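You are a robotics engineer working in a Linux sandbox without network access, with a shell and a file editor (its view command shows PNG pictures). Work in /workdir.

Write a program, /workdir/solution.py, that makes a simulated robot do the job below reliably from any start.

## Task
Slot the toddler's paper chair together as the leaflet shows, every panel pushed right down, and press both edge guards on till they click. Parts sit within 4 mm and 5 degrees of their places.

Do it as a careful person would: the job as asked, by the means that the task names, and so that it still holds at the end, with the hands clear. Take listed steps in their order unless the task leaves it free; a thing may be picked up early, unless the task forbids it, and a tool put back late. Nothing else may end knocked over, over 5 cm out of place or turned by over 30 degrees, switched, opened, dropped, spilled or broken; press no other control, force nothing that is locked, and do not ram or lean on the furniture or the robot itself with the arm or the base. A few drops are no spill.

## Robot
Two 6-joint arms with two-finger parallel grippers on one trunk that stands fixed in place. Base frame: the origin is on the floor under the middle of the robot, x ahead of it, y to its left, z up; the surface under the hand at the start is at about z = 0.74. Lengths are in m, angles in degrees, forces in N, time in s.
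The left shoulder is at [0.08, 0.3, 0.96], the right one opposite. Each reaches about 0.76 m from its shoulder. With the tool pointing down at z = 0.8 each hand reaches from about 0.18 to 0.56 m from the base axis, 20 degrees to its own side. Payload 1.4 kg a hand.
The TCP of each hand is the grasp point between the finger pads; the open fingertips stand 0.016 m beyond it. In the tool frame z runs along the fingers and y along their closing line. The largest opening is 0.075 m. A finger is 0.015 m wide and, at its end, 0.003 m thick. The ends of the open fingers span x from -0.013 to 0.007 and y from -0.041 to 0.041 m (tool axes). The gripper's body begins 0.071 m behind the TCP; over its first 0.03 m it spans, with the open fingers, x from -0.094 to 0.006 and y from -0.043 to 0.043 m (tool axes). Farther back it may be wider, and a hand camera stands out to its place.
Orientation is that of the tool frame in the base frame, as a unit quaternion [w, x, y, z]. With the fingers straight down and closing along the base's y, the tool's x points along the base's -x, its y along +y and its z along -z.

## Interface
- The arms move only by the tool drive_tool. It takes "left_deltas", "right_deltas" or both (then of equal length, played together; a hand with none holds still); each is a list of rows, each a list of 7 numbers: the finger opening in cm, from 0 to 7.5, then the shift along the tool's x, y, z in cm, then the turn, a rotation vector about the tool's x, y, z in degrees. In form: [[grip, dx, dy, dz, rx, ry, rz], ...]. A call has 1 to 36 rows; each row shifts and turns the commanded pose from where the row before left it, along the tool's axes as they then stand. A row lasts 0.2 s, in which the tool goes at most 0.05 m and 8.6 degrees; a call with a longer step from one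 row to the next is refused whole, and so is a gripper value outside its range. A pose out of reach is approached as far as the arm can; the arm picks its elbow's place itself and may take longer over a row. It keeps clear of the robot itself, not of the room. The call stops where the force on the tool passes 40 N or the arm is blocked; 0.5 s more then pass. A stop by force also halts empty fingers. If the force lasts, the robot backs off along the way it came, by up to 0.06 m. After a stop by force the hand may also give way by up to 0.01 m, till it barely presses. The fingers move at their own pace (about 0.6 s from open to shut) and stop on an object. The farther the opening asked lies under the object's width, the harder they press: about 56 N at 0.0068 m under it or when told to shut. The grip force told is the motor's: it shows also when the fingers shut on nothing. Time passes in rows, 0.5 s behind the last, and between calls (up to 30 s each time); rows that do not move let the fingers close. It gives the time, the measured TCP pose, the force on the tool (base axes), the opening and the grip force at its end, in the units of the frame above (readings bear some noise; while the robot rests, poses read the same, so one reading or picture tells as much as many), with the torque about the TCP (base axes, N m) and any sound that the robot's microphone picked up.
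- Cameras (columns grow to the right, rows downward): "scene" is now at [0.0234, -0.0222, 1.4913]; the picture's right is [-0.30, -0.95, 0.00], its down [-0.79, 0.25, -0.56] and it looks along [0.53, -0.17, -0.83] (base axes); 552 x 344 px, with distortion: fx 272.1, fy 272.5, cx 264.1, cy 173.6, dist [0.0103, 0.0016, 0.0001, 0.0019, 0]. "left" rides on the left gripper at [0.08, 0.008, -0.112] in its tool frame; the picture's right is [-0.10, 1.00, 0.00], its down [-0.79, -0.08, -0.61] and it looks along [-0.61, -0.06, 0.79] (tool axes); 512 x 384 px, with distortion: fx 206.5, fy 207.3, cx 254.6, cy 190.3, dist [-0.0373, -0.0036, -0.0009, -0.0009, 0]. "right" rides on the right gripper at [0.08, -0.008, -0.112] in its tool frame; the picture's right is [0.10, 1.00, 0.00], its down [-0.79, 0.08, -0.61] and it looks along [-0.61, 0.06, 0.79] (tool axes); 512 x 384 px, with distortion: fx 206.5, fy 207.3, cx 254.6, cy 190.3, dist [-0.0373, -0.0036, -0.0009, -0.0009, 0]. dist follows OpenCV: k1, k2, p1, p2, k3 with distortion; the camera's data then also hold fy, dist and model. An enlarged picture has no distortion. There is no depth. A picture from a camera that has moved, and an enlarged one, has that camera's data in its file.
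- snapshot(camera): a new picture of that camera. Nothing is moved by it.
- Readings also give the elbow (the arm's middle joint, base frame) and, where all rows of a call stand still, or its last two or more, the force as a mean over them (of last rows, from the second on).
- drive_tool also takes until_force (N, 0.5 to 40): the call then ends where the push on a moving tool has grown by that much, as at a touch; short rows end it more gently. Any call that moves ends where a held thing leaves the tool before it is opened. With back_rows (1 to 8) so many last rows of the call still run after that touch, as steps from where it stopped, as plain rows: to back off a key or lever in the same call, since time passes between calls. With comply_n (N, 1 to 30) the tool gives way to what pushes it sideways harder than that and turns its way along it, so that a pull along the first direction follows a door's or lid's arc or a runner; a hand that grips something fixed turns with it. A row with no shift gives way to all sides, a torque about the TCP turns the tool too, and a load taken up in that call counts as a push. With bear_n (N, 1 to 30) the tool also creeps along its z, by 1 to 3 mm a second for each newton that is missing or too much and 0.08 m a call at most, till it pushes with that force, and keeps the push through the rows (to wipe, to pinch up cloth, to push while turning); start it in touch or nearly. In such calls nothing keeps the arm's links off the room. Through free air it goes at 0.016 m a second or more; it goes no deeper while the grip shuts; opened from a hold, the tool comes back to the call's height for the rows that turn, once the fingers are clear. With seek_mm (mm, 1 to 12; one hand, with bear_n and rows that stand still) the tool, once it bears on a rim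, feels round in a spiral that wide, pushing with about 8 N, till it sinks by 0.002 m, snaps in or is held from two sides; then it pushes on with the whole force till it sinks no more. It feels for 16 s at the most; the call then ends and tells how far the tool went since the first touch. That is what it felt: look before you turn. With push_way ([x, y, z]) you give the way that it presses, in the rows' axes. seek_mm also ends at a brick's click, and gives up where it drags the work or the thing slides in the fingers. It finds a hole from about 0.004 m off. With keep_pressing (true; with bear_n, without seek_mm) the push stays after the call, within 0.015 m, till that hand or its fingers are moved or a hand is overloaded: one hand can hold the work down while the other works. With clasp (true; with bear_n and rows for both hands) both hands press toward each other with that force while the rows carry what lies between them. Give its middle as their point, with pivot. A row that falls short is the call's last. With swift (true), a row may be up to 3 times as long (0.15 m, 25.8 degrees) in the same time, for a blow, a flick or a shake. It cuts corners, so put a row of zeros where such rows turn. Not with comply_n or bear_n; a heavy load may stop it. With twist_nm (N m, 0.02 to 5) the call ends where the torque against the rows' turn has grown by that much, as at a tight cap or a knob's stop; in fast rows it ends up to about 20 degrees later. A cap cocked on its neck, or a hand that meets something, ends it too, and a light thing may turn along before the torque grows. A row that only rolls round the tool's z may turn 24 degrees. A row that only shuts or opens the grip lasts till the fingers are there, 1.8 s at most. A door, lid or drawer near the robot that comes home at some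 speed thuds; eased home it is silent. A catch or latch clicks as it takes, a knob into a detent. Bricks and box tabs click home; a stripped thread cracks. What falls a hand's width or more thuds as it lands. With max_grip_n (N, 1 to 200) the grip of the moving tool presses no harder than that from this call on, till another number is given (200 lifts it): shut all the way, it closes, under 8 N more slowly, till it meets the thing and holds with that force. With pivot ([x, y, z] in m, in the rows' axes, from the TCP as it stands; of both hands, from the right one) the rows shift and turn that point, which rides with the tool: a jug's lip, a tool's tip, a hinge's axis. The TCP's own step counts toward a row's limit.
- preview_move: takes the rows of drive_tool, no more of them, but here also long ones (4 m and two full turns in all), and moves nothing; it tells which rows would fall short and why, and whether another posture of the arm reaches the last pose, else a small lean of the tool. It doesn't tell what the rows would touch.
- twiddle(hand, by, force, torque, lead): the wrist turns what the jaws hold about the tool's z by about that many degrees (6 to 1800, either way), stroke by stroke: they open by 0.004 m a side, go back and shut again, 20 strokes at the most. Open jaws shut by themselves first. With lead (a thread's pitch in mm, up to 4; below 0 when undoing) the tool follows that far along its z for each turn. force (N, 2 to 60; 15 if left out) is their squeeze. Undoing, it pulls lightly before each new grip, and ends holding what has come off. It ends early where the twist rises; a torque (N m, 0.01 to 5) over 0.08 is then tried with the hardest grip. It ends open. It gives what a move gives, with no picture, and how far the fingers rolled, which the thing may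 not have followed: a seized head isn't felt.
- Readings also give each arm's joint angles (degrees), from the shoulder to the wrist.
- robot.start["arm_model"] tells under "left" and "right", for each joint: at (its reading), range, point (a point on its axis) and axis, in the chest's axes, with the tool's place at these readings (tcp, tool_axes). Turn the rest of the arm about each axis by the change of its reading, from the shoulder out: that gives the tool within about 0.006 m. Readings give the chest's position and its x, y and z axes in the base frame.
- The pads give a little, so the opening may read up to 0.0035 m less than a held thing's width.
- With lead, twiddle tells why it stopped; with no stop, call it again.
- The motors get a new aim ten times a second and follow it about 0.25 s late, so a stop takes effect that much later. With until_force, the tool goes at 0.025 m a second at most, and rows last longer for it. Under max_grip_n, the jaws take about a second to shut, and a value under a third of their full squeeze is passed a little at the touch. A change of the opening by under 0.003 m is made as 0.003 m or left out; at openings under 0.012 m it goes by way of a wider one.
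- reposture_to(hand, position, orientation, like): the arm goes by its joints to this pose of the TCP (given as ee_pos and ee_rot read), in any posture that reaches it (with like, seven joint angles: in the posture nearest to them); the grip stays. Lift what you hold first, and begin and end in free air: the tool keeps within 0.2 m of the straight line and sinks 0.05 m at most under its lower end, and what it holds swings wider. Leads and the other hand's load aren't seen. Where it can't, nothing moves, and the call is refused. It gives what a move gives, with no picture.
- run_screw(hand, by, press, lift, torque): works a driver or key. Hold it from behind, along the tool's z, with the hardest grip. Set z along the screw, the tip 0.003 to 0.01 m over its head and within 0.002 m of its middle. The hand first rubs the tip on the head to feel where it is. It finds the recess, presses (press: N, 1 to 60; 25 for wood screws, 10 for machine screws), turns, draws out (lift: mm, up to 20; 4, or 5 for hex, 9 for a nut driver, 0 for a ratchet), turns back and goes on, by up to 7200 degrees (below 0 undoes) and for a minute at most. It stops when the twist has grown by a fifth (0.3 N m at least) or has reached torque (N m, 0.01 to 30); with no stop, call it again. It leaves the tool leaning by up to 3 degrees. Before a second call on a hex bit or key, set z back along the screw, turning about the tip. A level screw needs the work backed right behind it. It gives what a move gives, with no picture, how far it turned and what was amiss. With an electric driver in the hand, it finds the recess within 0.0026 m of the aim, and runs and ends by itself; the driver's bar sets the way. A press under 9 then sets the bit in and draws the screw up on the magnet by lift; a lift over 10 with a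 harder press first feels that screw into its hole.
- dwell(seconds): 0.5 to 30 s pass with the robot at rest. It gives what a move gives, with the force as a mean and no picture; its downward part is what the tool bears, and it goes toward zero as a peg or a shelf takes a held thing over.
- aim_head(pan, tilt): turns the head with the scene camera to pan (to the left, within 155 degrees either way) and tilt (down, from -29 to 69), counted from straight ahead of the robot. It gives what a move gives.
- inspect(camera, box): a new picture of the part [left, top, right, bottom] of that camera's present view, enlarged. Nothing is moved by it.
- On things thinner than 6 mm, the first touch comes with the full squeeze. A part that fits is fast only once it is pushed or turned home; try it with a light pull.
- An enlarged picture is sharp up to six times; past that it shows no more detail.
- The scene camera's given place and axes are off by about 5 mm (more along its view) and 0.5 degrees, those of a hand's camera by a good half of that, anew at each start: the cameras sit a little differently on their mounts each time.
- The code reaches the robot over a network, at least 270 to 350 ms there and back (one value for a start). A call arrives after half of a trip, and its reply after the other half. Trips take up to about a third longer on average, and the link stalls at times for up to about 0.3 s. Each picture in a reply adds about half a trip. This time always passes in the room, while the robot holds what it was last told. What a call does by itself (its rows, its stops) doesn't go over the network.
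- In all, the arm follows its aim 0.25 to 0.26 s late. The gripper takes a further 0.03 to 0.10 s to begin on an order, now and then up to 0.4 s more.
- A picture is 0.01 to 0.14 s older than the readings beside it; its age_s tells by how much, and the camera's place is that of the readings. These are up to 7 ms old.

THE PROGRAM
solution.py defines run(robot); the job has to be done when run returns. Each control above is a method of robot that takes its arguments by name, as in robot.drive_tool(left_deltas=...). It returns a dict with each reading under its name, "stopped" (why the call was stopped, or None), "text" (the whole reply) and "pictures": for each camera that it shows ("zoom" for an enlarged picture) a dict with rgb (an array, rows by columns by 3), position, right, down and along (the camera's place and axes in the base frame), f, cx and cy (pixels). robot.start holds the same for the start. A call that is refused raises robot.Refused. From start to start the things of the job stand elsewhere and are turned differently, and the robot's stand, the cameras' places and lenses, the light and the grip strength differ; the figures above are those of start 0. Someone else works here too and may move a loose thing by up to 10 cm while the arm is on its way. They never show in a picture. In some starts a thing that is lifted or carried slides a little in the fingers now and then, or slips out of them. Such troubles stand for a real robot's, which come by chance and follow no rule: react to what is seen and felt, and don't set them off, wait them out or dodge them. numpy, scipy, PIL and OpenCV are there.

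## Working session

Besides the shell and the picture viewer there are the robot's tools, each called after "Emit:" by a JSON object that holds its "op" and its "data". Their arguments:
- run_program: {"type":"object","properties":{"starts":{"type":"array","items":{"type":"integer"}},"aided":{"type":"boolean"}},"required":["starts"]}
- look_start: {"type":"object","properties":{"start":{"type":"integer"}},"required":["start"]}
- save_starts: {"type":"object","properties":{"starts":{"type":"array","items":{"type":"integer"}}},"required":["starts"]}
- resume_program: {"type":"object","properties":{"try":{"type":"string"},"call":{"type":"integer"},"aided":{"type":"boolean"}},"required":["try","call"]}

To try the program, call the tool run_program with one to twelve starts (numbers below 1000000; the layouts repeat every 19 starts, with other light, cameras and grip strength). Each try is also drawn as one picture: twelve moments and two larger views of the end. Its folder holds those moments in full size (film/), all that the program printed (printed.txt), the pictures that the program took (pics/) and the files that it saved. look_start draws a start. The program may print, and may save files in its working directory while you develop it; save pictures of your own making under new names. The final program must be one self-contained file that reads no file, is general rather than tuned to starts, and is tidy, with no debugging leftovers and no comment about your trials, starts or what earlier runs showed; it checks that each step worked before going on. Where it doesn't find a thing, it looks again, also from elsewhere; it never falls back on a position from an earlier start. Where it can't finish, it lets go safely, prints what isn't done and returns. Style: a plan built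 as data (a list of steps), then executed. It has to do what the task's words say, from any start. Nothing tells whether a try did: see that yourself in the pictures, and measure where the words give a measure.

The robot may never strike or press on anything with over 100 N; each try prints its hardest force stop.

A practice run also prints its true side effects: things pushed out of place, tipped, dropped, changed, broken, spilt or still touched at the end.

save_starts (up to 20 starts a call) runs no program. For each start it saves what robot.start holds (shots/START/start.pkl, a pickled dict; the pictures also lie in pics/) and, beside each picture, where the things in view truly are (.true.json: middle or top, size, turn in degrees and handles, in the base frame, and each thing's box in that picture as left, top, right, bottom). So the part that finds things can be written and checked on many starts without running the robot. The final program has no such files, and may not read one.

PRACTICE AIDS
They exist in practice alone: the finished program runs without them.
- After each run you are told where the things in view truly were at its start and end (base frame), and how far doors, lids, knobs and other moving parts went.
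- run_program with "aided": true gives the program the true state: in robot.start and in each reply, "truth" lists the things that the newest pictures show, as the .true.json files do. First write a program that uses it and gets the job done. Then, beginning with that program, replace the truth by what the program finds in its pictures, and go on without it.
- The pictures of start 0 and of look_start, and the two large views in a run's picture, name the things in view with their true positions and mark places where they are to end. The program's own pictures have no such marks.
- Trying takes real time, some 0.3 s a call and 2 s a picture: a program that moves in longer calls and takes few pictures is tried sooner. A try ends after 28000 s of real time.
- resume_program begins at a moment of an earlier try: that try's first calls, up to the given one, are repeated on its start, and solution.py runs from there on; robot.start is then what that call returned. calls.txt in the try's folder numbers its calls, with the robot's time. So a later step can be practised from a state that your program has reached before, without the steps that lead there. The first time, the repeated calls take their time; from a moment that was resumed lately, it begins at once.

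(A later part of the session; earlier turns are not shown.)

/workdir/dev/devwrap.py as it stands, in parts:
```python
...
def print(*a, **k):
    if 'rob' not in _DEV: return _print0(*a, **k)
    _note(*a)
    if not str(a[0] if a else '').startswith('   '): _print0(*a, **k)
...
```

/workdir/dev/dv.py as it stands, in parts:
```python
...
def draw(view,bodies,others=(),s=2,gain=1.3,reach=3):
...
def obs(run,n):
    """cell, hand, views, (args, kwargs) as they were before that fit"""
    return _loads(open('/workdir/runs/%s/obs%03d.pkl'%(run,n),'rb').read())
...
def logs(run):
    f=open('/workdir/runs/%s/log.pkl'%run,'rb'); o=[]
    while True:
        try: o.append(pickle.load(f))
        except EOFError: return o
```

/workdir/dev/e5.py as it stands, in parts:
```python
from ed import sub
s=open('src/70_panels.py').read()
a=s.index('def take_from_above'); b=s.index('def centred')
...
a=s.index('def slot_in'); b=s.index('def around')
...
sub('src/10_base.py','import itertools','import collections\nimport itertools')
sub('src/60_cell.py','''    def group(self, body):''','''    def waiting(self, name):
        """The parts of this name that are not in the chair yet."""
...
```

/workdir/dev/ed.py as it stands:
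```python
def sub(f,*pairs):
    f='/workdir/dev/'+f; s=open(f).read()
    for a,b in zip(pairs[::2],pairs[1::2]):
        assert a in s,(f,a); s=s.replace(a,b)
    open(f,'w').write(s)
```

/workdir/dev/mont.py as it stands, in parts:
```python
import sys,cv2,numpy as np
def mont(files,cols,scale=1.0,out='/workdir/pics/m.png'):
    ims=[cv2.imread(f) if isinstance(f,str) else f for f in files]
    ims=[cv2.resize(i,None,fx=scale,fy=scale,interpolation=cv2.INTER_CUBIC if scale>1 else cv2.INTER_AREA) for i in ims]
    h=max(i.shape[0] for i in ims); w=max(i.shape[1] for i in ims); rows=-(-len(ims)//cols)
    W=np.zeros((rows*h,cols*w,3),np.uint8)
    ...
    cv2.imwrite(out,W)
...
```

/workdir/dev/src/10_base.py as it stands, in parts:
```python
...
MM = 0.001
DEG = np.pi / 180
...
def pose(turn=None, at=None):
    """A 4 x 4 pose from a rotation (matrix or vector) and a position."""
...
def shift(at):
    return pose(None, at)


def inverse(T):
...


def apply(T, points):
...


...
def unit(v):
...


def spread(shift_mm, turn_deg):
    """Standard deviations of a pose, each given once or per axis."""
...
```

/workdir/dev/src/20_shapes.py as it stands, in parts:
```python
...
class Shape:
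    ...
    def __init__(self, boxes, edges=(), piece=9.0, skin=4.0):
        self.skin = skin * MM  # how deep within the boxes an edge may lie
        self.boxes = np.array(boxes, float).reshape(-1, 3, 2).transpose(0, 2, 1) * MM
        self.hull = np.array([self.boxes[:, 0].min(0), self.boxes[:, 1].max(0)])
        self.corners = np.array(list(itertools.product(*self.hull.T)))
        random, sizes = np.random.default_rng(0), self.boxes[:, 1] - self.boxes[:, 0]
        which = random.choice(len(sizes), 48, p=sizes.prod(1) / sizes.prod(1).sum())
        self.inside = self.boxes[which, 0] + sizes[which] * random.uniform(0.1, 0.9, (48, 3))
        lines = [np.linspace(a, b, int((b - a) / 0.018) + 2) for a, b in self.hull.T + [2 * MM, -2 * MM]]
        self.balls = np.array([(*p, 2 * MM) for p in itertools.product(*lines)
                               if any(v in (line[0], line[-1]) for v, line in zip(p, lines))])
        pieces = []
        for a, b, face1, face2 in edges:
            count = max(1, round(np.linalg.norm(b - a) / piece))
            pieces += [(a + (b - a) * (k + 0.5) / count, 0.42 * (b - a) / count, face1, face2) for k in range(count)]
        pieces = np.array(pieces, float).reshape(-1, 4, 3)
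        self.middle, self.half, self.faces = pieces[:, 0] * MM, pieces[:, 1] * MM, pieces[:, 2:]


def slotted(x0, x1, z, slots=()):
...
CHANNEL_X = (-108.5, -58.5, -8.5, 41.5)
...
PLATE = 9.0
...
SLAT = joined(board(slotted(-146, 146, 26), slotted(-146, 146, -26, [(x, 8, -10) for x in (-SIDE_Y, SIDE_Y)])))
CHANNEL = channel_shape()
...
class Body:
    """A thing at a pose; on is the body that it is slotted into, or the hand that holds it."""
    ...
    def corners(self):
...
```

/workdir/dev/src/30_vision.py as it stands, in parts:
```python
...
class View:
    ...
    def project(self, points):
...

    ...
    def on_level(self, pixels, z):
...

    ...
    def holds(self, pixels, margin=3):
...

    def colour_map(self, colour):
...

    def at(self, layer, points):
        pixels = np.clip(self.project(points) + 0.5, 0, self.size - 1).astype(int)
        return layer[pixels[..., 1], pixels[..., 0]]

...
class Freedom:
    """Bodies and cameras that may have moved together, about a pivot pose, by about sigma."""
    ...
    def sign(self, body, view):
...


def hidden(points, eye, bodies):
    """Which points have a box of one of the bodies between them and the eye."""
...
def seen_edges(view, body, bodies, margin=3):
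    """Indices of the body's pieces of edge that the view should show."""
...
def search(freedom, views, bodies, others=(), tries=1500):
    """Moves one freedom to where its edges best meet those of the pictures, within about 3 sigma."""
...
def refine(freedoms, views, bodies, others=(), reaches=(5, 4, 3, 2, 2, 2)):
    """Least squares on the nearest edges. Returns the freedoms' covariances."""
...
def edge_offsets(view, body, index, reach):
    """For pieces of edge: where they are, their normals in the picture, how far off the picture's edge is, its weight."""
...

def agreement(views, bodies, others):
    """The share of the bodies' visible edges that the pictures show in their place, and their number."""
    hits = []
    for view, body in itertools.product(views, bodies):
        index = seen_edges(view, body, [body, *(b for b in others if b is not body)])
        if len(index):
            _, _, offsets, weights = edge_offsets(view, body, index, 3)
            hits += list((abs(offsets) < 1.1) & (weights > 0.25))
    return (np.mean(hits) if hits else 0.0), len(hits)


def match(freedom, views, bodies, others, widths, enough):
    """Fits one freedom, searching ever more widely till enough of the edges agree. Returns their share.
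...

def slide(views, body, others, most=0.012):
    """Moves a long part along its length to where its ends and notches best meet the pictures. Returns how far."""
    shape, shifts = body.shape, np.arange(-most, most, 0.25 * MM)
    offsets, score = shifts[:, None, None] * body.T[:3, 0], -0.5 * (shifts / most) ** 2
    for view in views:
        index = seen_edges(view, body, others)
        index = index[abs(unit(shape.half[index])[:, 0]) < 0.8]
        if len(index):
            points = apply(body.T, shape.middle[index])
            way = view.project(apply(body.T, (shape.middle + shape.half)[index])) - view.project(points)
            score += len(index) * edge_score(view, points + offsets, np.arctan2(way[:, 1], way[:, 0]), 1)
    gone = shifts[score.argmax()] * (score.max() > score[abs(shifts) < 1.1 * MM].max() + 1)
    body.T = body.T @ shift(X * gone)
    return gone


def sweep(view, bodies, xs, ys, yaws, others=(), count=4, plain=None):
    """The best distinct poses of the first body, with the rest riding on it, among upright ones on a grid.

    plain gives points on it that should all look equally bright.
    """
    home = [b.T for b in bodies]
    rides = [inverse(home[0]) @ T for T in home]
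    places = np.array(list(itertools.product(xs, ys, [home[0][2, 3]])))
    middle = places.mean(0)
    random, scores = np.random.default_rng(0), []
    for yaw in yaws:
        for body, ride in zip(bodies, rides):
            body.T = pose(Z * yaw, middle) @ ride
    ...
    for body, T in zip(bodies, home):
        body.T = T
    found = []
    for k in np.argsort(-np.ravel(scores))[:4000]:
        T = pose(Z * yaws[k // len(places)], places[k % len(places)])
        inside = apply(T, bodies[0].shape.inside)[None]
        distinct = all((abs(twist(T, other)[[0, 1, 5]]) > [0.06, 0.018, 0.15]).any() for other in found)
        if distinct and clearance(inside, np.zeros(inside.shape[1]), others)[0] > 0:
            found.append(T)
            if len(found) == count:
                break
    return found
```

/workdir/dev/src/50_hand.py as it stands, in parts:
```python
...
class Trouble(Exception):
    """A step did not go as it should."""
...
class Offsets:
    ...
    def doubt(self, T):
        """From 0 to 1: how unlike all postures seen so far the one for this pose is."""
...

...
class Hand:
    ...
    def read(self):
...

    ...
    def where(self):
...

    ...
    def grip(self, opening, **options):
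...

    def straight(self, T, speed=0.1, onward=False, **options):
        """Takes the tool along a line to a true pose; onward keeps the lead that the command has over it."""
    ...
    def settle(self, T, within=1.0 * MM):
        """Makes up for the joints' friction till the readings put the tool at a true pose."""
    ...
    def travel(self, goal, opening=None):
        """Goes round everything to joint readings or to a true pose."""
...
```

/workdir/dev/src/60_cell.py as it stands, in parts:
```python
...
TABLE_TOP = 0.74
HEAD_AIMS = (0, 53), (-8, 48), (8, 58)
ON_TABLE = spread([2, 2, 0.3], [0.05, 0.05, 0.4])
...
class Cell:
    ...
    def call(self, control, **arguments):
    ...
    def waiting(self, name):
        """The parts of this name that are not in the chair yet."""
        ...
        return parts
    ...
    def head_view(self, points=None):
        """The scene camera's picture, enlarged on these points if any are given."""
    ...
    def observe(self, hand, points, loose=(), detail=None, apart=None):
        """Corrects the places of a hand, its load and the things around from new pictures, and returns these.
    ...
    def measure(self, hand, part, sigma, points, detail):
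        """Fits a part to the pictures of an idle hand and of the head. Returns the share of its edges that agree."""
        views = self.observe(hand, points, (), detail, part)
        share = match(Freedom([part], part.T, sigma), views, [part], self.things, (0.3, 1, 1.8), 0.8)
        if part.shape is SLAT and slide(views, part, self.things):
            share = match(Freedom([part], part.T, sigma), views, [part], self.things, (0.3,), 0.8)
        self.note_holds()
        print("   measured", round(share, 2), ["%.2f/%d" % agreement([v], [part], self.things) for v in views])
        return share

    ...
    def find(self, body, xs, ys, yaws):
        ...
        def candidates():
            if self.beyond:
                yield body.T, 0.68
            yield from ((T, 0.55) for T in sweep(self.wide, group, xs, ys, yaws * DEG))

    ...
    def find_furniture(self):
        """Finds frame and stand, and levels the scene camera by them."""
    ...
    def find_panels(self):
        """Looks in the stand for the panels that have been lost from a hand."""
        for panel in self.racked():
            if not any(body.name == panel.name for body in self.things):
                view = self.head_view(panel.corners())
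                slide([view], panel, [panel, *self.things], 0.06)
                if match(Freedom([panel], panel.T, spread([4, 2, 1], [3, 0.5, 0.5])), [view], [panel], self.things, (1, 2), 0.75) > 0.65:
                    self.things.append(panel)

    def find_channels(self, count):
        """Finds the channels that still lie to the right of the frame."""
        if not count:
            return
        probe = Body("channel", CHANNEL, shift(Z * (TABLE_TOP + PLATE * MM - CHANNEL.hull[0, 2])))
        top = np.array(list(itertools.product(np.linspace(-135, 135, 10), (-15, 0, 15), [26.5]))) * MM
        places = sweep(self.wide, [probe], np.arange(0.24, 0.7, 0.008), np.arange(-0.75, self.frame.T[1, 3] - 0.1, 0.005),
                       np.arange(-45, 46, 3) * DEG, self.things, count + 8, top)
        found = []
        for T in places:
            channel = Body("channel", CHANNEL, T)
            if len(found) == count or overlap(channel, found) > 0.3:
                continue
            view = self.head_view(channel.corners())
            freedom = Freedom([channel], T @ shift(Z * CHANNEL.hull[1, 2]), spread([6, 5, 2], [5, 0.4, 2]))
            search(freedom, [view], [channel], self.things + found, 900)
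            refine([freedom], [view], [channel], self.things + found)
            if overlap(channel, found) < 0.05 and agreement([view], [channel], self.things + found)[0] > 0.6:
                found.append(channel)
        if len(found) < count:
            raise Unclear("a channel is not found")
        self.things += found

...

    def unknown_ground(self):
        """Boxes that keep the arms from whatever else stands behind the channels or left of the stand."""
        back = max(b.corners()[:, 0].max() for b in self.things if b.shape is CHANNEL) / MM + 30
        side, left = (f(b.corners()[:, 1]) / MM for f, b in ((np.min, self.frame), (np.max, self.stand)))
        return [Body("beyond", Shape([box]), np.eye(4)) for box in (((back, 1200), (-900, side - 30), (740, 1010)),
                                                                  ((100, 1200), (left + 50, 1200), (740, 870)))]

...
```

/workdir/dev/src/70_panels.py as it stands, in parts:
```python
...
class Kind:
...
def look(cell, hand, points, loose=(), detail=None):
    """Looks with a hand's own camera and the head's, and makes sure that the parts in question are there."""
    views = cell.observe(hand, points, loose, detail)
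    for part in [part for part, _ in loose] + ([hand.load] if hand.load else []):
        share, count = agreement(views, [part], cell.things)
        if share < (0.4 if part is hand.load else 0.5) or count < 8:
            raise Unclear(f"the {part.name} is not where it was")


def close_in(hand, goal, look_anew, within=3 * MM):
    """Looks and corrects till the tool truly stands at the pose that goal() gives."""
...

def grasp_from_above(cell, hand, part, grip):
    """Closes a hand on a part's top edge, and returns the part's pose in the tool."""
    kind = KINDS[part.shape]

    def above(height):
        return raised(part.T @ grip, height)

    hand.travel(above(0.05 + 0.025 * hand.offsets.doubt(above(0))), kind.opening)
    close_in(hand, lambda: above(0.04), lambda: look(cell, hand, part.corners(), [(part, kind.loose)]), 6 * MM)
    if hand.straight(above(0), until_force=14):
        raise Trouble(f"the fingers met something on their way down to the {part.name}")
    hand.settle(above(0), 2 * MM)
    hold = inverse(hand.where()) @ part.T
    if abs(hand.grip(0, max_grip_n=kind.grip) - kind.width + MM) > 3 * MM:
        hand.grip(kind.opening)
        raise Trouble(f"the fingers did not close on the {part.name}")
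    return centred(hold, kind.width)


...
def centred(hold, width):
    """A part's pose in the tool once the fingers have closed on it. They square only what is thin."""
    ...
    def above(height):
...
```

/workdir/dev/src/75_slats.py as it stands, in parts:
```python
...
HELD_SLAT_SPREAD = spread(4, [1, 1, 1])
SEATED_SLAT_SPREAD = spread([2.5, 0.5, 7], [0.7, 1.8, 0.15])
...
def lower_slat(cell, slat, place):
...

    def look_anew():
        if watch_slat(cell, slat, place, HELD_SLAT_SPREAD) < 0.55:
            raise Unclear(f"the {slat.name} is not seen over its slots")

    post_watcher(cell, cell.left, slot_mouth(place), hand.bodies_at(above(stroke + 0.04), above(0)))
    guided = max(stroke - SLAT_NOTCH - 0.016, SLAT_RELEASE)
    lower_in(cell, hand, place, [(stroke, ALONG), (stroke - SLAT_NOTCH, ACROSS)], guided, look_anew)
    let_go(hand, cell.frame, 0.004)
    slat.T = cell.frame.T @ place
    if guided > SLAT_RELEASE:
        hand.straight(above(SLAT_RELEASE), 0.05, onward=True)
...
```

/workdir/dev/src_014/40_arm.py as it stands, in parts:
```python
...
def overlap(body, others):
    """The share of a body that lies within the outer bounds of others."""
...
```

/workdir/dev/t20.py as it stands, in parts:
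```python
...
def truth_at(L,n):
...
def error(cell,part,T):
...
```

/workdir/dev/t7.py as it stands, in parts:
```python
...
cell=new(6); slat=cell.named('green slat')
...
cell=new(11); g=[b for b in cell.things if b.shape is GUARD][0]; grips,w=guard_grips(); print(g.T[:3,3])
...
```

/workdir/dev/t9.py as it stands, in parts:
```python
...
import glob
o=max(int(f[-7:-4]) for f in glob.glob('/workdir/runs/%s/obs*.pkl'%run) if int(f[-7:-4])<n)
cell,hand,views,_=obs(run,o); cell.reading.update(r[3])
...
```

View /workdir/pics/m.png

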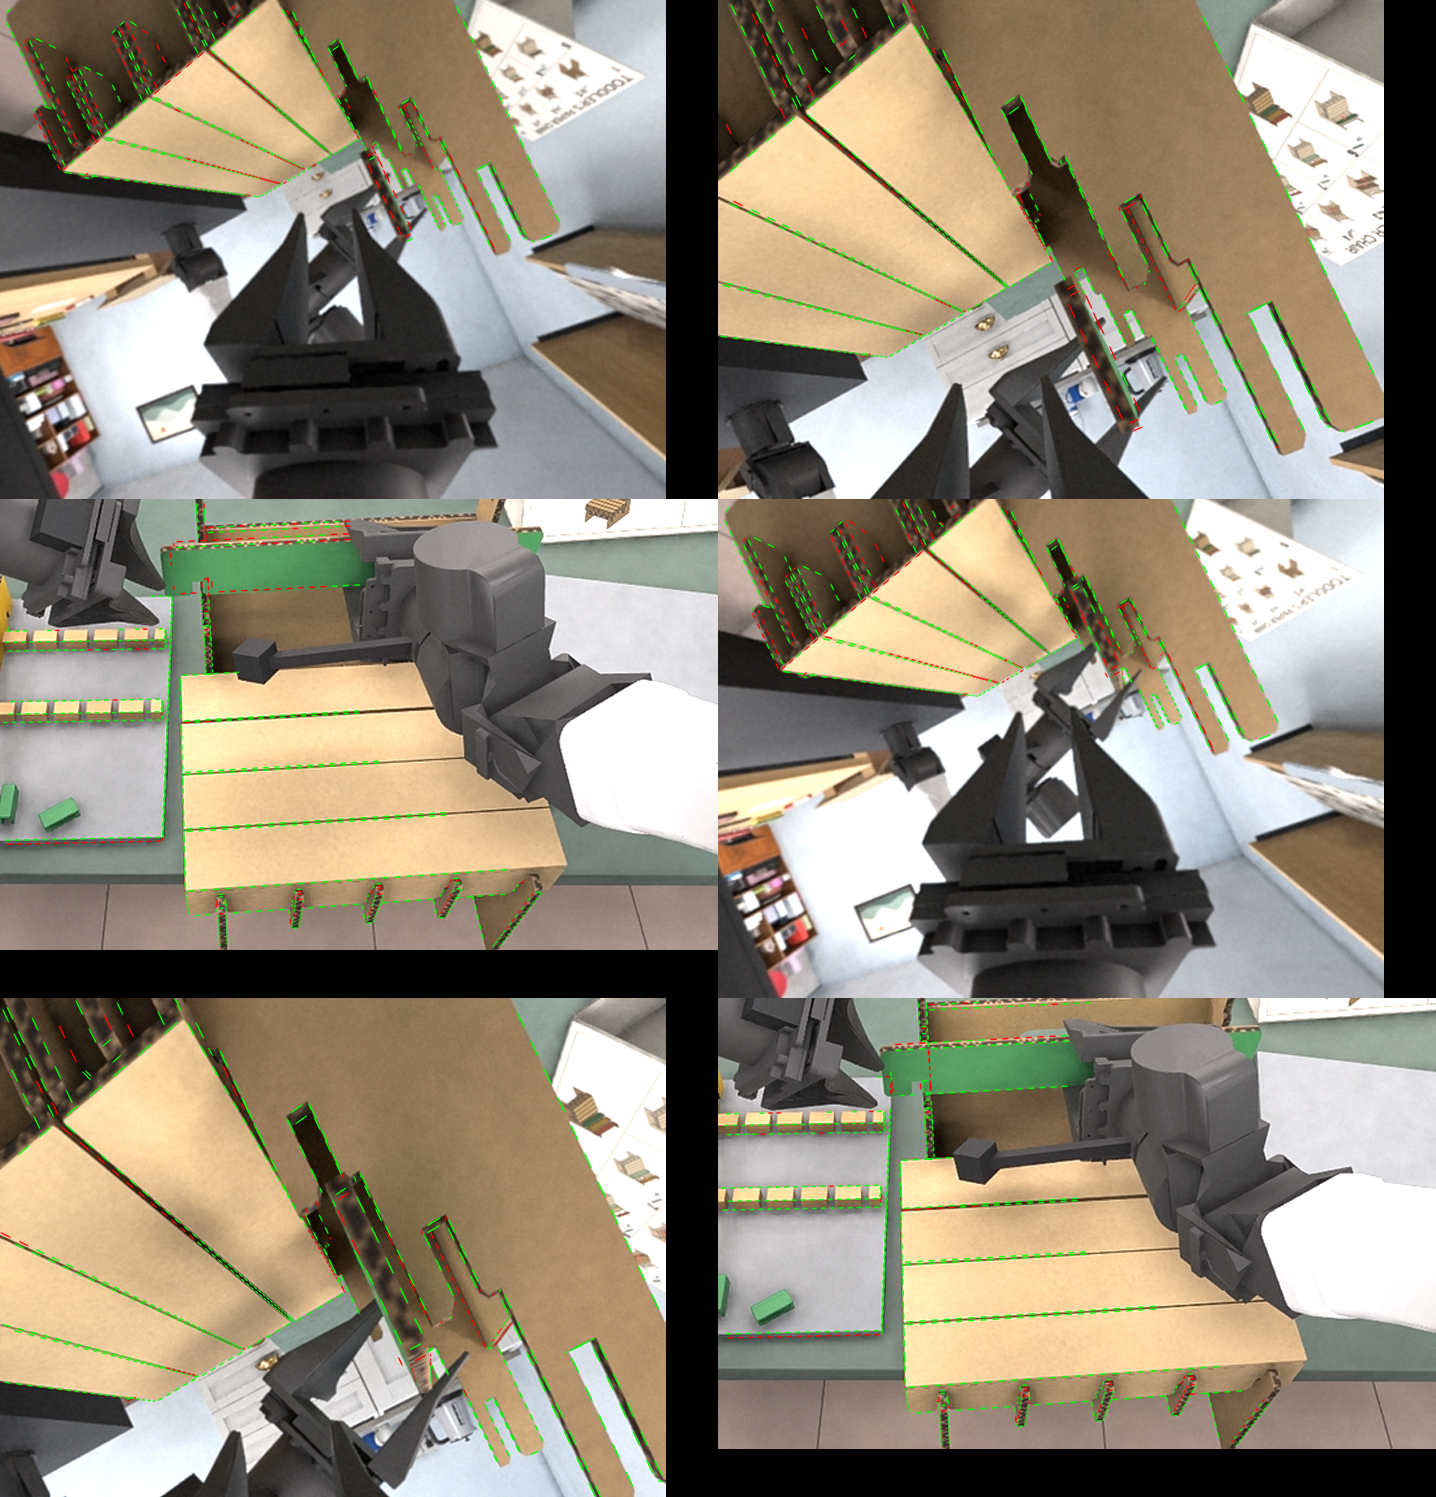

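```bash
cd /workdir/dev; cat > t24.py <<'E'
from t20 import *
def remeasure(run,n,sigma=None):
    cell,hand,views,(a,k)=obs(run,n); it=iter(views); cell.hand_view=cell.head_view=lambda *a,**k:next(it)
    part=a[3]; L=logs(run); T=truth_at(L,n)
    e0=error(cell,part,T)
    with contextlib.redirect_stdout(io.StringIO()): share=cell.measure(hand,part,HELD_SLAT_SPREAD if sigma is None else sigma,a[0],a[2])
    print(run,n,part.name,'before',e0.round(1),'after',error(cell,part,T).round(1),round(share,2))
    return cell,part,views
if __name__=='__main__':
    ims=[]
    for x in sys.argv[1:]:
        r,n=x.split(':'); cell,part,views=remeasure(r,int(n)); v=views[-1]; s=4
        im=draw(v,[part],cell.things,s=s,gain=1.0); p=v.project(part.corners()); lo=(p.min(0)-15).clip(0).astype(int); hi=(p.max(0)+15).astype(int)
        ims.append(im[lo[1]*s:hi[1]*s,lo[0]*s:hi[0]*s])
    mont(ims,1)
E
python3 t24.py 016_start66:396 016_start66:404; python3 t22.py 016_start66 388 416 right | cut -c1-150;  python3 - <<'E'
from t20 import *
L=logs('016_start66')
for l in L:
    if 386<=l[0]<=419 and l[3].get('truth'):
        T=l[3]['truth']; f=[t for t in T if 'frame' in t['name']]
        if not f: continue
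        f=f[0]; F=inverse(pose(Z*(f['yaw']+90)*DEG,[*f['centre'][:2],.74]))
        s=[t for t in T if 'slat' in t['name'] and t['centre'][2]>.85]
        print(l[0],f['centre'],f['yaw'],[((apply(F,t['centre'])*1e3).round(),t['yaw'],t['tilt']) for t in s])
E
```

```text
016_start66 396 green slat before [-0.  -7.6  2.5] after [-2.6 -6.4  3. ] 0.83
016_start66 404 green slat before [-2.2 -6.7  3.2] after [-1.6 -7.   2.1] 0.75
388 drive_tool {'right_deltas': 3, 'until_force': 12} grip 7.5 t 632.7 [ 0.34  -0.111  1.004] F [0.4, -0.8, -0.5] op 0.0746 0.2 None
389 drive_tool {'right_deltas': 1, 'max_grip_n': 30} grip 0.0 t 634.8 [ 0.34  -0.111  1.004] F [-0.3, -0.6, -0.9] op 0.0491 29.4 None
390 drive_tool {'left_deltas': 1} grip None t 636.0 [ 0.34  -0.111  1.003] F [0.5, 0.3, -0.4] op 0.0491 29.2 None
391 drive_tool {'left_deltas': 3} grip None t 637.5 [ 0.34  -0.111  1.003] F [0.3, 0.9, 1.0] op 0.0491 29.1 None
392 drive_tool {'left_deltas': 9} grip None t 640.6 [ 0.34  -0.111  1.003] F [-0.5, -1.1, 0.1] op 0.0491 28.9 None
393 drive_tool {'right_deltas': 13} grip 0.0 t 645.2 [ 0.478 -0.076  1.035] F [-0.3, 0.8, 1.0] op 0.0491 28.8 None
394 snapshot {'camera': 'left'} grip None t None [0] F None op None None None
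395 inspect {'camera': 'left', 'box': [128, 0, 416, 216]} grip None t None [0] F None op None None None
396 inspect {'camera': 'scene', 'box': [195, 128, 394, 252]} grip None t None [0] F None op None None None
397 drive_tool {'right_deltas': 2} grip 0.0 t 649.5 [ 0.489 -0.073  1.002] F [-1.6, -0.8, 0.6] op 0.0491 29.4 None
398 drive_tool {'right_deltas': 1} grip 0.0 t 650.6 [ 0.49  -0.074  1.002] F [0.3, 0.1, 0.7] op 0.0491 28.8 None
399 drive_tool {'right_deltas': 1} grip 0.0 t 651.7 [ 0.49  -0.074  1.   ] F [-0.9, -0.8, 0.3] op 0.0491 28.8 None
400 drive_tool {'right_deltas': 1} grip 0.0 t 652.7 [ 0.49  -0.074  0.999] F [-0.3, 0.1, -0.4] op 0.0491 28.8 None
401 drive_tool {'right_deltas': 1} grip 0.0 t 653.8 [ 0.49  -0.073  1.   ] F [0.8, -0.3, -0.8] op 0.0491 28.4 None
402 snapshot {'camera': 'left'} grip None t None [0] F None op None None None
403 inspect {'camera': 'left', 'box': [142, 0, 396, 190]} grip None t None [0] F None op None None None
404 inspect {'camera': 'scene', 'box': [197, 134, 386, 252]} grip None t None [0] F None op None None None
405 drive_tool {'right_deltas': 1} grip 0.0 t 658.0 [ 0.489 -0.074  0.998] F [0.2, -0.6, -0.7] op 0.0491 29.4 None
406 drive_tool {'right_deltas': 1} grip 0.0 t 659.1 [ 0.489 -0.073  1.   ] F [-0.9, -0.4, -0.7] op 0.0491 28.8 None
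407 drive_tool {'right_deltas': 1} grip 0.0 t 660.2 [ 0.489 -0.073  1.005] F [0.9, 0.0, -0.6] op 0.0491 28.7 None
408 drive_tool {'right_deltas': 1} grip 0.0 t 661.3 [ 0.489 -0.072  1.005] F [0.1, -0.1, 1.2] op 0.0491 29.0 None
409 drive_tool {'right_deltas': 1} grip 0.0 t 662.4 [ 0.489 -0.074  1.004] F [-0.2, 0.0, -0.4] op 0.0491 28.9 None
410 drive_tool {'right_deltas': 1} grip 0.0 t 663.5 [ 0.489 -0.074  0.994] F [-0.4, -1.0, -0.5] op 0.0491 28.6 None
411 drive_tool {'right_deltas': 2} grip 0.0 t 664.8 [ 0.488 -0.075  0.973] F [-0.3, -0.7, 0.8] op 0.0491 28.4 None
412 drive_tool {'right_deltas': 1} grip 0.0 t 665.8 [ 0.489 -0.072  0.96 ] F [-2.6, -0.7, 1.0] op 0.0491 28.4 None
413 drive_tool {'right_deltas': 1} grip 5.31 t 667.4 [ 0.489 -0.073  0.96 ] F [-0.9, 0.1, 1.4] op 0.053 0.0 None
414 drive_tool {'right_deltas': 3} grip 5.609999999999999 t 668.9 [ 0.475 -0.075  0.961] F [1.8, 1.6, 0.0] op 0.0562 0.6 None
415 drive_tool {'right_deltas': 4} grip 5.609999999999999 t 670.6 [ 0.439 -0.077  0.968] F [0.9, 1.7, 0.1] op 0.0562 0.0 None
416 snapshot {'camera': 'left'} grip None t None [0] F None op None None None
386 [0.404, -0.089, 0.912] -86.0 [(array([-68., -22., 254.]), -61.0, 0)]
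387 [0.404, -0.089, 0.912] -86.0 [(array([-68., -22., 254.]), -61.0, 0)]
388 [0.404, -0.089, 0.912] -86.0 [(array([-68., -22., 254.]), -61.0, 0)]
389 [0.404, -0.089, 0.912] -86.0 [(array([-68., -22., 254.]), -61.0, 0)]
390 [0.404, -0.089, 0.912] -86.0 [(array([-68., -22., 254.]), -61.0, 0)]
391 [0.404, -0.089, 0.912] -86.0 [(array([-68., -22., 254.]), -61.0, 0)]
392 [0.404, -0.089, 0.912] -86.0 [(array([-68., -22., 254.]), -61.0, 0)]
393 [0.404, -0.089, 0.912] -86.0 [(array([ 74.,   5., 286.]), -86.0, 1)]
394 [0.404, -0.089, 0.912] -86.0 [(array([ 74.,   5., 286.]), -86.0, 1)]
395 [0.404, -0.089, 0.912] -86.0 [(array([ 74.,   5., 286.]), -86.0, 1)]
396 [0.404, -0.089, 0.912] -86.0 [(array([ 74.,   5., 286.]), -86.0, 1)]
397 [0.404, -0.089, 0.912] -86.0 [(array([ 85.,   8., 253.]), -85.0, 0)]
398 [0.404, -0.089, 0.912] -86.0 [(array([ 86.,   7., 254.]), -85.0, 1)]
399 [0.404, -0.089, 0.912] -86.0 [(array([ 87.,   5., 252.]), -86.0, 1)]
400 [0.404, -0.089, 0.912] -86.0 [(array([ 86.,   6., 251.]), -86.0, 1)]
401 [0.404, -0.089, 0.912] -86.0 [(array([ 86.,   7., 251.]), -85.0, 0)]
402 [0.404, -0.089, 0.912] -86.0 [(array([ 86.,   7., 251.]), -85.0, 0)]
403 [0.404, -0.089, 0.912] -86.0 [(array([ 86.,   7., 251.]), -85.0, 0)]
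404 [0.404, -0.089, 0.912] -86.0 [(array([ 86.,   7., 251.]), -85.0, 0)]
405 [0.404, -0.089, 0.912] -86.0 [(array([ 86.,   5., 249.]), -86.0, 1)]
406 [0.404, -0.089, 0.912] -86.0 [(array([ 86.,   7., 252.]), -86.0, 0)]
407 [0.404, -0.089, 0.912] -86.0 [(array([ 86.,   7., 256.]), -86.0, 0)]
408 [0.404, -0.089, 0.912] -86.0 [(array([ 86.,   7., 257.]), -86.0, 0)]
409 [0.404, -0.089, 0.912] -86.0 [(array([ 85.,   6., 255.]), -86.0, 0)]
410 [0.404, -0.089, 0.912] -86.0 [(array([ 85.,   6., 246.]), -86.0, 0)]
411 [0.404, -0.089, 0.912] -86.0 [(array([ 84.,   6., 226.]), -86.0, 0)]
412 [0.405, -0.089, 0.912] -86.0 [(array([ 85.,   7., 212.]), -86.0, 0)]
413 [0.405, -0.089, 0.912] -86.0 [(array([ 85.,   7., 212.]), -86.0, 0)]
414 [0.405, -0.089, 0.912] -86.0 [(array([ 82.,   6., 212.]), -86.0, 5)]
415 [0.405, -0.089, 0.912] -86.0 [(array([ 84.,   6., 212.]), -86.0, 0)]
416 [0.405, -0.089, 0.912] -86.0 [(array([ 84.,   6., 212.]), -86.0, 0)]
417 [0.405, -0.089, 0.912] -86.0 [(array([ 84.,   6., 212.]), -86.0, 0)]
418 [0.405, -0.089, 0.912] -86.0 [(array([ 84.,   6., 212.]), -86.0, 0)]
419 [0.405, -0.089, 0.912] -86.0 [(array([ 84.,   6., 212.]), -86.0, 0)]
```

View /workdir/pics/m.png

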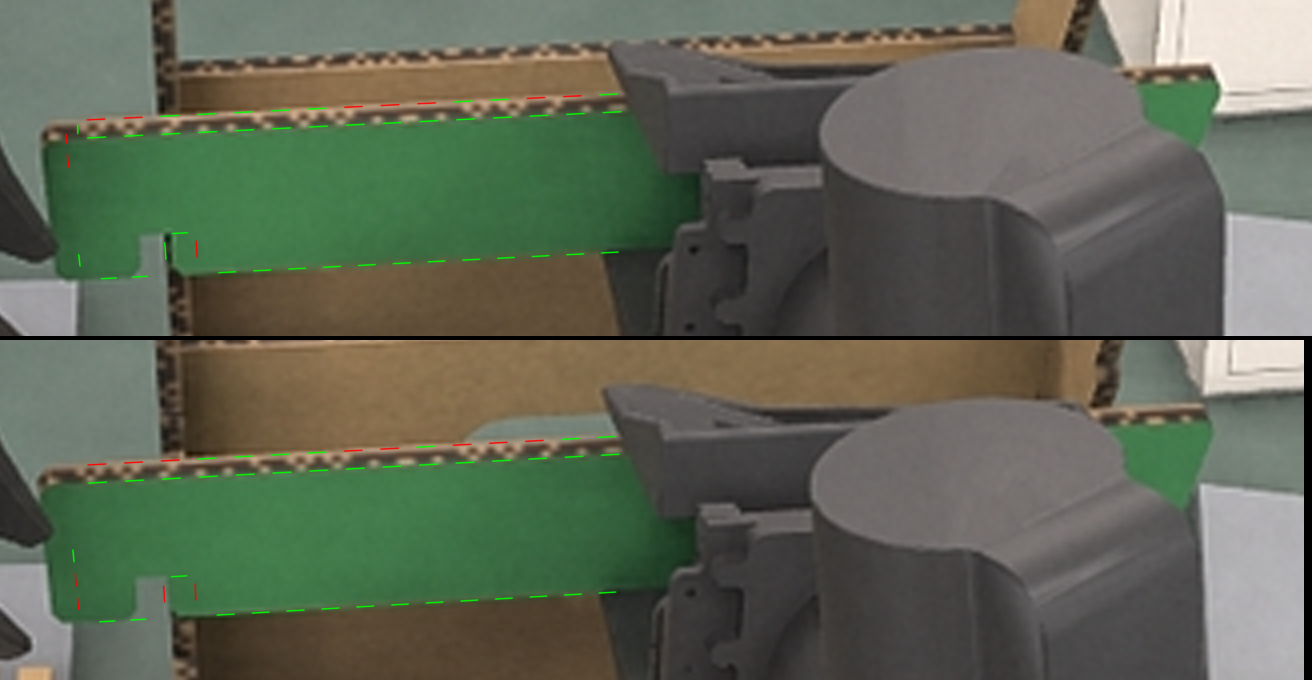

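```bash
cd /workdir/dev
cat > t25.py <<'E'
from dv import *
for run in sorted(os.listdir('/workdir/runs')):
    if run<'011' or not os.path.exists('/workdir/runs/%s/log.pkl'%run): continue
    L=logs(run); s=[]; last={}; Fm=0
    for n,name,k,r,cmd in L:
        if name!='drive_tool': continue
        for i,side in enumerate(('left','right')):
            p=np.array(r[side+'_ee_pos'])
            if k.get('until_force') in (12,14) and side+'_deltas' in k and side in last:
                goal=cmd[i][:3,3]; d=unit(goal-last[side]); s.append('%s%d%s'%(side[0],round((goal-p)@d*1e3),'!' if r['stopped'] else '')); 
                if (goal-p)@d<.008: Fm=max(Fm,np.linalg.norm(r[side+'_contact_force']))
            last[side]=p
    print(run,' '.join(s),'F%.1f'%Fm)
E
python3 t25.py
```

```text
011_start20 l2 l4 l3 l4 F1.6
011_start24 r3 r3 r2 r2 r3 r1 F1.3
011_start25 l0 l34! l-2 l69! l25! l5 l25 l6 l58! l22 l-3 l58! l23! r-4 r-2 r-2 r-1 r-3 r-5 l-9 r3 l-10 r0 l-11 r1 F2.4
011_start27 l1 l25! l0 l25! l-2 l27! l-6 l24! l0 l25! r2 r5 r3 r2 r3 r2 r3 l-4 r1 F2.1
012_start1 r3 l4 r2 F1.4
012_start13 l4 l3 F2.7
012_start5 l3 r3 F1.1
012_start9 r3 l4 l3 F1.2
013_start19  F0.0
013_start21  F0.0
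013_start23  F0.0
013_start26  F0.0
013_start28  F0.0
013_start32  F0.0
013_start33  F0.0
013_start35  F0.0
014_start39 r3 l5 l3 l0 l0 l4 l1 r4 r4 r2 r0 l-1 r1 l1 r1 l3 r2 l1 r2 F2.3
014_start41 l1 l2 l1 l0 l0 r2 r1 r0 r2 l2 r0 l4 r0 l0 r0 l1 l2 F2.1
014_start45 l3 l3 l2 l-1 l1 l2 r2 r3 r2 r1 l0 r2 l2 r2 l1 r3 l0 F1.9
014_start52 l3 l2 l2 l2 l1 l1 r3 r1 r1 r1 l1 r1 l3 r1 l3 r1 F2.0
015_start45 l1 r0 l0 r3 l3 r1 l0 r3 l1 r3 F3.9
016_start54 l3 l1 l1 l1 l2 l3 r2 r2 r16 r16 r2 r3 F3.1
016_start57 l4 l5 l2 l1 l3 l2 r0 r0 r2 r2 l-1 r-1 l-1 r2 l1 r0 l0 r1 l-1 l1 F1.8
016_start62 l3 F2.1
016_start66 r1 l5 l1 l2 l3 l4 l3 r3 r5 r3 r4 l0 r0 F1.7
```

```bash
cd /workdir/dev; cat > t26.py <<'E'
from dv import *
import io,contextlib
def ends(views,body,others):
    hits=[]
    for view in views:
        i=seen_edges(view,body,others); sh=body.shape
        i=i[(abs(unit(sh.half[i])[:,0])<.8)&(abs(sh.middle[i,0])>sh.hull[1,0]-.004)]
        if len(i):
            _,_,o,w=edge_offsets(view,body,i,3); hits+=list((abs(o)<1.6)&(w>.25))
    return '%d/%d'%(sum(hits),len(hits))
for run in sys.argv[1:]:
    fs=sorted(glob.glob('/workdir/runs/%s/obs*.pkl'%run)); last=None; todo=[]
    for f in fs:
        n=int(f[-7:-4]); c,h,v,(a,k)=obs(run,n)
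        if len(a)>1 and a[1] and a[1][0][0].shape is CHANNEL: last=n
        elif last: todo.append(last); last=None
    for n in todo:
        cell,hand,views,(a,k)=obs(run,n); it=iter(views); cell.hand_view=cell.head_view=lambda *a,**k:next(it)
        try: cell.observe(hand,*a,**k)
        except Trouble: continue
        p=a[1][0][0]; T=p.T; out=[]
        for d in (0,-.02,.02,-.06,.06):
            p.T=T@shift(X*d); out.append(ends(views,p,cell.things))
        print(run,n,out)
E
for r in 016_start54 016_start57 016_start66 014_start52; do python3 t26.py $r & done; wait
```

```text
016_start54 222 ['19/20', '2/16', '6/37', '0/5', '14/40']
014_start52 196 ['32/34', '11/34', '12/34', '1/5', '9/38']
014_start52 225 ['41/42', '15/38', '10/42', '0/12', '4/36']
014_start52 261 ['44/44', '20/41', '4/44', '2/13', '4/36']
014_start52 292 ['44/45', '12/41', '6/45', '2/16', '7/59']
016_start57 221 ['35/40', '7/28', '4/40', '1/11', '8/44']
016_start57 250 ['29/30', '8/22', '6/42', '1/12', '8/38']
016_start57 277 ['14/14', '3/14', '5/27', '0/13', '3/30']
016_start57 306 ['16/16', '3/16', '4/16', '0/14', '2/19']
016_start66 240 ['39/40', '14/39', '10/40', '1/8', '5/37']
016_start66 275 ['39/41', '16/41', '10/42', '1/12', '4/37']
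016_start66 307 ['43/43', '17/42', '6/43', '1/12', '4/37']
016_start66 336 ['33/34', '14/29', '6/45', '2/13', '3/37']
```

```bash
cd /workdir/dev; cp -r src src_016; cat ed.py; python3 - <<'E'
from ed import sub
import re
s=open('src/30_vision.py').read()
a=s.index('def slide('); b=s.index('def sweep(')
s=s[:a]+'''def slide(view, body, others, most=0.015, step=0.5 * MM):
    """Moves a painted board along its length to where its ends and notches best bound the paint in a picture."""
    (low, high), boxes, eye = body.shape.hull, body.shape.boxes, view.T[:3, 3]
    face = np.sign(apply(inverse(body.T), eye)[1]) * high[1]
    grid = np.array([(x, face, z) for z in np.arange(low[2] + 3 * MM, high[2] - 2 * MM, 2 * MM)
                     for x in np.arange(low[0] - most, high[0] + most, step)])
    inside = ((grid[:, None] >= boxes[:, 0]) & (grid[:, None] <= boxes[:, 1]))[..., ::2].all(2).any(1)
    points = apply(body.T, grid)
    shown = view.holds(view.project(points)) & ~hidden(points, eye, [b for b in others if b is not body] + view.covers)
    if (shown & inside).any():
        hues = np.diff(view.at(view.tones, points))
        unlike = np.linalg.norm(hues - np.median(hues[shown & inside], axis=0), axis=1)
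        votes = np.clip((0.24 - unlike) / 0.1, -1, 1) * shown
        count = int(most / step)
        best = max(range(-count, count + 1), key=lambda k: np.roll(inside, k) @ votes - 0.03 * k * k)
        body.T = body.T @ shift(X * best * step)


'''+s[b:]
open('src/30_vision.py','w').write(s)
sub('src/30_vision.py',
'''def sweep(view, bodies, xs, ys, yaws, others=(), count=4, plain=None):
    """The best distinct poses of the first body, with the rest riding on it, among upright ones on a grid.

    plain gives points on it that should all look equally bright.
''','''def sweep(view, bodies, xs, ys, yaws, others=(), plain=None):
    """Yields distinct upright poses on a grid for the first body, with the rest riding on it, the likeliest first.

    They are clear of the others; plain gives points on the body that should all look equally bright.
''',
'''            found.append(T)
            if len(found) == count:
                break
    return found
''','''            found.append(T)
            yield T
''',
'''    def at(self, layer, points):
''','''    def blank(self, colour, bodies, z):
        """Takes out of a colour's map what the bodies cover of a level."""
        pixels = np.argwhere(self.colour_map(colour) > 0.02)[:, ::-1]
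        columns, rows = pixels[hidden(self.on_level(pixels, z), self.T[:3, 3], bodies)].T
        self.maps[colour][rows, columns] = 0

    def at(self, layer, points):
''',
'''def agreement(views, bodies, others):
    """The share of the bodies' visible edges that the pictures show in their place, and their number."""
    hits = []
    for view, body in itertools.product(views, bodies):
        index = seen_edges(view, body, [body, *(b for b in others if b is not body)])
''','''def agreement(views, bodies, others, ends_only=False):
    """The share of the bodies' visible edges that the pictures show in their place, and their number."""
    hits = []
    for view, body in itertools.product(views, bodies):
        index = seen_edges(view, body, [body, *(b for b in others if b is not body)])
        index = index[body.shape.at_end[index]] if ends_only else index
''')
sub('src/20_shapes.py','''pieces[:, 1] * MM, pieces[:, 2:]
''','''pieces[:, 1] * MM, pieces[:, 2:]
        self.at_end = (abs(self.middle[:, 0]) > self.hull[1, 0] - 4 * MM) & (abs(unit(self.half)[:, 0]) < 0.8)
''')
sub('src/60_cell.py',
'''        if part.shape is SLAT and slide(views, part, self.things):
''','''        if part.shape is SLAT:
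            slide(views[-1], part, self.things)
''',
'''for T in sweep(self.wide, group, xs, ys, yaws * DEG))''','''for T in itertools.islice(sweep(self.wide, group, xs, ys, yaws * DEG), 4))''',
'''                slide([view], panel, [panel, *self.things], 0.06)
                if match(Freedom([panel], panel.T, spread([4, 2, 1], [3, 0.5, 0.5])), [view], [panel], self.things, (1, 2), 0.75) > 0.65:
''','''                freedom = Freedom([panel], panel.T, spread([12, 2, 1], [3, 0.5, 0.5]))
                if match(freedom, [view], [panel], self.things, (1, 2), 0.85) > 0.65:
''')
s=open('src/60_cell.py').read()
a=s.index('    def find_channels('); b=s.index('    def unknown_ground(')
s=s[:a]+'''    def channels_missing(self):
        return len(CHANNEL_X) - sum(body.shape is CHANNEL for body in self.things)

    def find_channels(self):
        """Finds the channels that still lie to the right of the frame."""
        probe = Body("channel", CHANNEL, shift(Z * (TABLE_TOP + PLATE * MM - CHANNEL.hull[0, 2])))
        top = np.array(list(itertools.product(np.linspace(-135, 135, 10), (-15, 0, 15), [26.5]))) * MM
        self.wide.blank("brown", self.things, probe.corners()[:, 2].max())
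        places = sweep(self.wide, [probe], np.arange(0.24, 0.7, 0.008), np.arange(-0.75, self.frame.T[1, 3] - 0.1, 0.005),
                       np.arange(-45, 46, 3) * DEG, self.things[:], top)
        found = []
        for T in itertools.islice((T for T in places if overlap(Body("channel", CHANNEL, T), found) < 0.3), 10):
            channel = Body("channel", CHANNEL, T)
            view = self.head_view(channel.corners())
            freedom = Freedom([channel], T @ shift(Z * CHANNEL.hull[1, 2]), spread([6, 5, 2], [5, 0.4, 2]))
            search(freedom, [view], [channel], self.things, 900)
            refine([freedom], [view], [channel], self.things)
            print("   channel", channel.T[:3, 3].round(3), "%.2f/%d" % agreement([view], [channel], self.things), "%.2f/%d" % agreement([view], [channel], self.things, True))
            if overlap(channel, found) < 0.05 and agreement([view], [channel], self.things)[0] > 0.6:
                found.append(channel)
                self.things.append(channel)
            if not self.channels_missing():
                break

    def survey(self):
        """With both arms parked: finds everything that is not in a hand, with the head turned otherwise if need be."""
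        for aim in HEAD_AIMS:
            self.call("aim_head", pan=aim[0], tilt=aim[1])
            self.wide = self.head_view()
            self.things = [b for b in self.things if b.on or b in (self.frame, self.stand)]
            try:
                self.find_furniture()
            except Unclear:
                if aim == HEAD_AIMS[-1]:
                    raise
                continue
            self.find_panels()
            if self.channels_missing():
                self.find_channels()
            if not self.channels_missing():
                break
        self.beyond = self.beyond or self.unknown_ground()

'''+s[b:]
s=s.replace('''back = max(b.corners()[:, 0].max() for b in self.things if b.shape is CHANNEL) / MM + 30''','''back = max(channel.corners()[:, 0].max() for channel in self.waiting("channel")) / MM + 30''')
s=s.replace('HEAD_AIMS = (0, 53), (-8, 48), (8, 58)','HEAD_AIMS = (0, 53), (8, 58), (-6, 50)')
open('src/60_cell.py','w').write(s)

sub('src/70_panels.py',
'''        if share < (0.4 if part is hand.load else 0.5) or count < 8:
''','''        ends, end_count = agreement(views, [part], cell.things, ends_only=True)
        slid = part.shape is CHANNEL and not part.on and end_count >= 8 and ends < 0.5
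        if share < (0.4 if part is hand.load else 0.5) or count < 8 or slid:
''',
'''def grasp_from_above(cell, hand, part, grip):
''','''def reach_for(hand, part, T):
    """Takes the open fingers round a part, or back again if they do not get there freely."""
    start = hand.where()
    way = (T - start)[:3, 3]
    if hand.straight(T, until_force=12) or (T - hand.where())[:3, 3] @ unit(way) > 0.009:
        hand.straight(start)
        raise Trouble(f"the {hand.side} hand met something on its way to the {part.name}")
    hand.settle(T, 1.5 * MM)


def close_on(hand, part, width, force):
    """Shuts the fingers on a part. Returns its pose in the tool as it was before."""
    hold, opening = inverse(hand.where()) @ part.T, hand.opening
    if abs(hand.grip(0, max_grip_n=force) - width + 0.5 * MM) > 4 * MM:
        hand.grip(opening)
        raise Trouble(f"the {hand.side} hand did not close on the {part.name}")
    return hold


def grasp_from_above(cell, hand, part, grip):
''',
'''    hand.travel(above(0.05 + 0.025 * hand.offsets.doubt(above(0))), kind.opening)
    close_in(hand, lambda: above(0.04), lambda: look(cell, hand, part.corners(), [(part, kind.loose)]), 6 * MM)
    if hand.straight(above(0), until_force=14):
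        raise Trouble(f"the fingers met something on their way down to the {part.name}")
    hand.settle(above(0), 2 * MM)
    hold = inverse(hand.where()) @ part.T
    if abs(hand.grip(0, max_grip_n=kind.grip) - kind.width + MM) > 3 * MM:
        hand.grip(kind.opening)
        raise Trouble(f"the fingers did not close on the {part.name}")
    return centred(hold, kind.width)
''','''    def look_anew():
        look(cell, hand, part.corners(), [(part, kind.loose)])

    hand.travel(above(0.05 + 0.025 * hand.offsets.doubt(above(0))), kind.opening)
    close_in(hand, lambda: above(0.04), look_anew, 6 * MM)
    reach_for(hand, part, above(0))
    if not part.on:
        look_anew()
    return centred(close_on(hand, part, kind.width, kind.grip), kind.width)
''')
E
cat > t27.py <<'E'
from t24 import *
for run in sys.argv[1:]:
    for f in sorted(glob.glob('/workdir/runs/%s/obs*.pkl'%run)):
        n=int(f[-7:-4]); c,h,v,(a,k)=obs(run,n)
        if len(a)>3 and a[3].shape is SLAT and (n<445 or '66' not in run): remeasure(run,n,HELD_SLAT_SPREAD if a[3].on is c.right else SEATED_SLAT_SPREAD)
E
for r in 016_start57 016_start66 015_start45; do python3 t27.py $r > /tmp/$r.txt 2>&1 & done; wait; cat /tmp/016_start57.txt /tmp/016_start66.txt /tmp/015_start45.txt
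```

```text
def sub(f,*pairs):
    f='/workdir/dev/'+f; s=open(f).read()
    for a,b in zip(pairs[::2],pairs[1::2]):
        assert a in s,(f,a); s=s.replace(a,b)
    open(f,'w').write(s)
016_start57 368 green slat before [ 2.7 -1.6 -3.2] after [ 1.9 -0.4 -0.9] 0.88
016_start57 372 green slat before [2.7 0.2 0.3] after [0.4 0.2 0.8] 0.86
016_start57 385 green slat before [-0.5  0.4 -0.1] after [-0.4 -0.3  1. ] 0.84
016_start57 423 yellow slat before [ 3.5 -1.2  0.6] after [ 0.4 -1.   0.9] 0.78
016_start57 428 yellow slat before [ 0.6 -0.8  1.5] after [-0.4 -1.2  0.8] 0.81
016_start57 437 yellow slat before [ 0.5 -0.3 -0. ] after [0.4 0.1 1.3] 0.72
016_start57 472 red slat before [0.2 1.  2. ] after [ 0.4 -0.8  0. ] 0.77
016_start57 480 red slat before [ 2.  -1.7  0.4] after [ 0.4 -1.   0.4] 0.77
016_start57 496 red slat before [ 0.6  0.  -0.1] after [ 0.6 -1.   0.2] 0.71
016_start66 396 green slat before [-0.  -7.6  2.5] after [-2.5  0.1  2.8] 0.85
016_start66 404 green slat before [-2.2 -6.7  3.2] after [-1.7 -0.4  2.3] 0.79
016_start66 418 green slat before [ -0.7  -6.5 -14.8] after [-0.   0.7  1.7] 0.81
016_start66 440 green slat before [ -0.7  -6.7 -14.8] after [-0.7  0.6  1.8] 0.84
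015_start45 372 green slat before [ 4.4 -0.9  3.6] after [0.  0.1 1.8] 0.76
015_start45 380 green slat before [-0.3  0.2  1.5] after [-0.6  0.2  2. ] 0.71
015_start45 391 green slat before [-0.4  0.4  2.1] after [-0.5  0.7  1.7] 0.82
015_start45 404 green slat before [1.4 1.5 0.3] after [1.2 0.6 0.2] 0.64
015_start45 439 yellow slat before [ 2.4 -1.4  2.8] after [0.4 0.  1.2] 0.67
015_start45 447 yellow slat before [ 0.9 -0.7  1.6] after [-0.   0.4  2. ] 0.75
015_start45 462 yellow slat before [1.2 1.4 0.4] after [ 0.8 -0.1  1.1] 0.8
015_start45 497 red slat before [ 4.  -0.8  2.9] after [-0.   0.4  1.2] 0.83
015_start45 505 red slat before [0.2 1.4 1.7] after [ 0.4 -0.   0.7] 0.8
015_start45 516 red slat before [-1.   2.1  0.4] after [-0.6  0.6  0.6] 0.82
```

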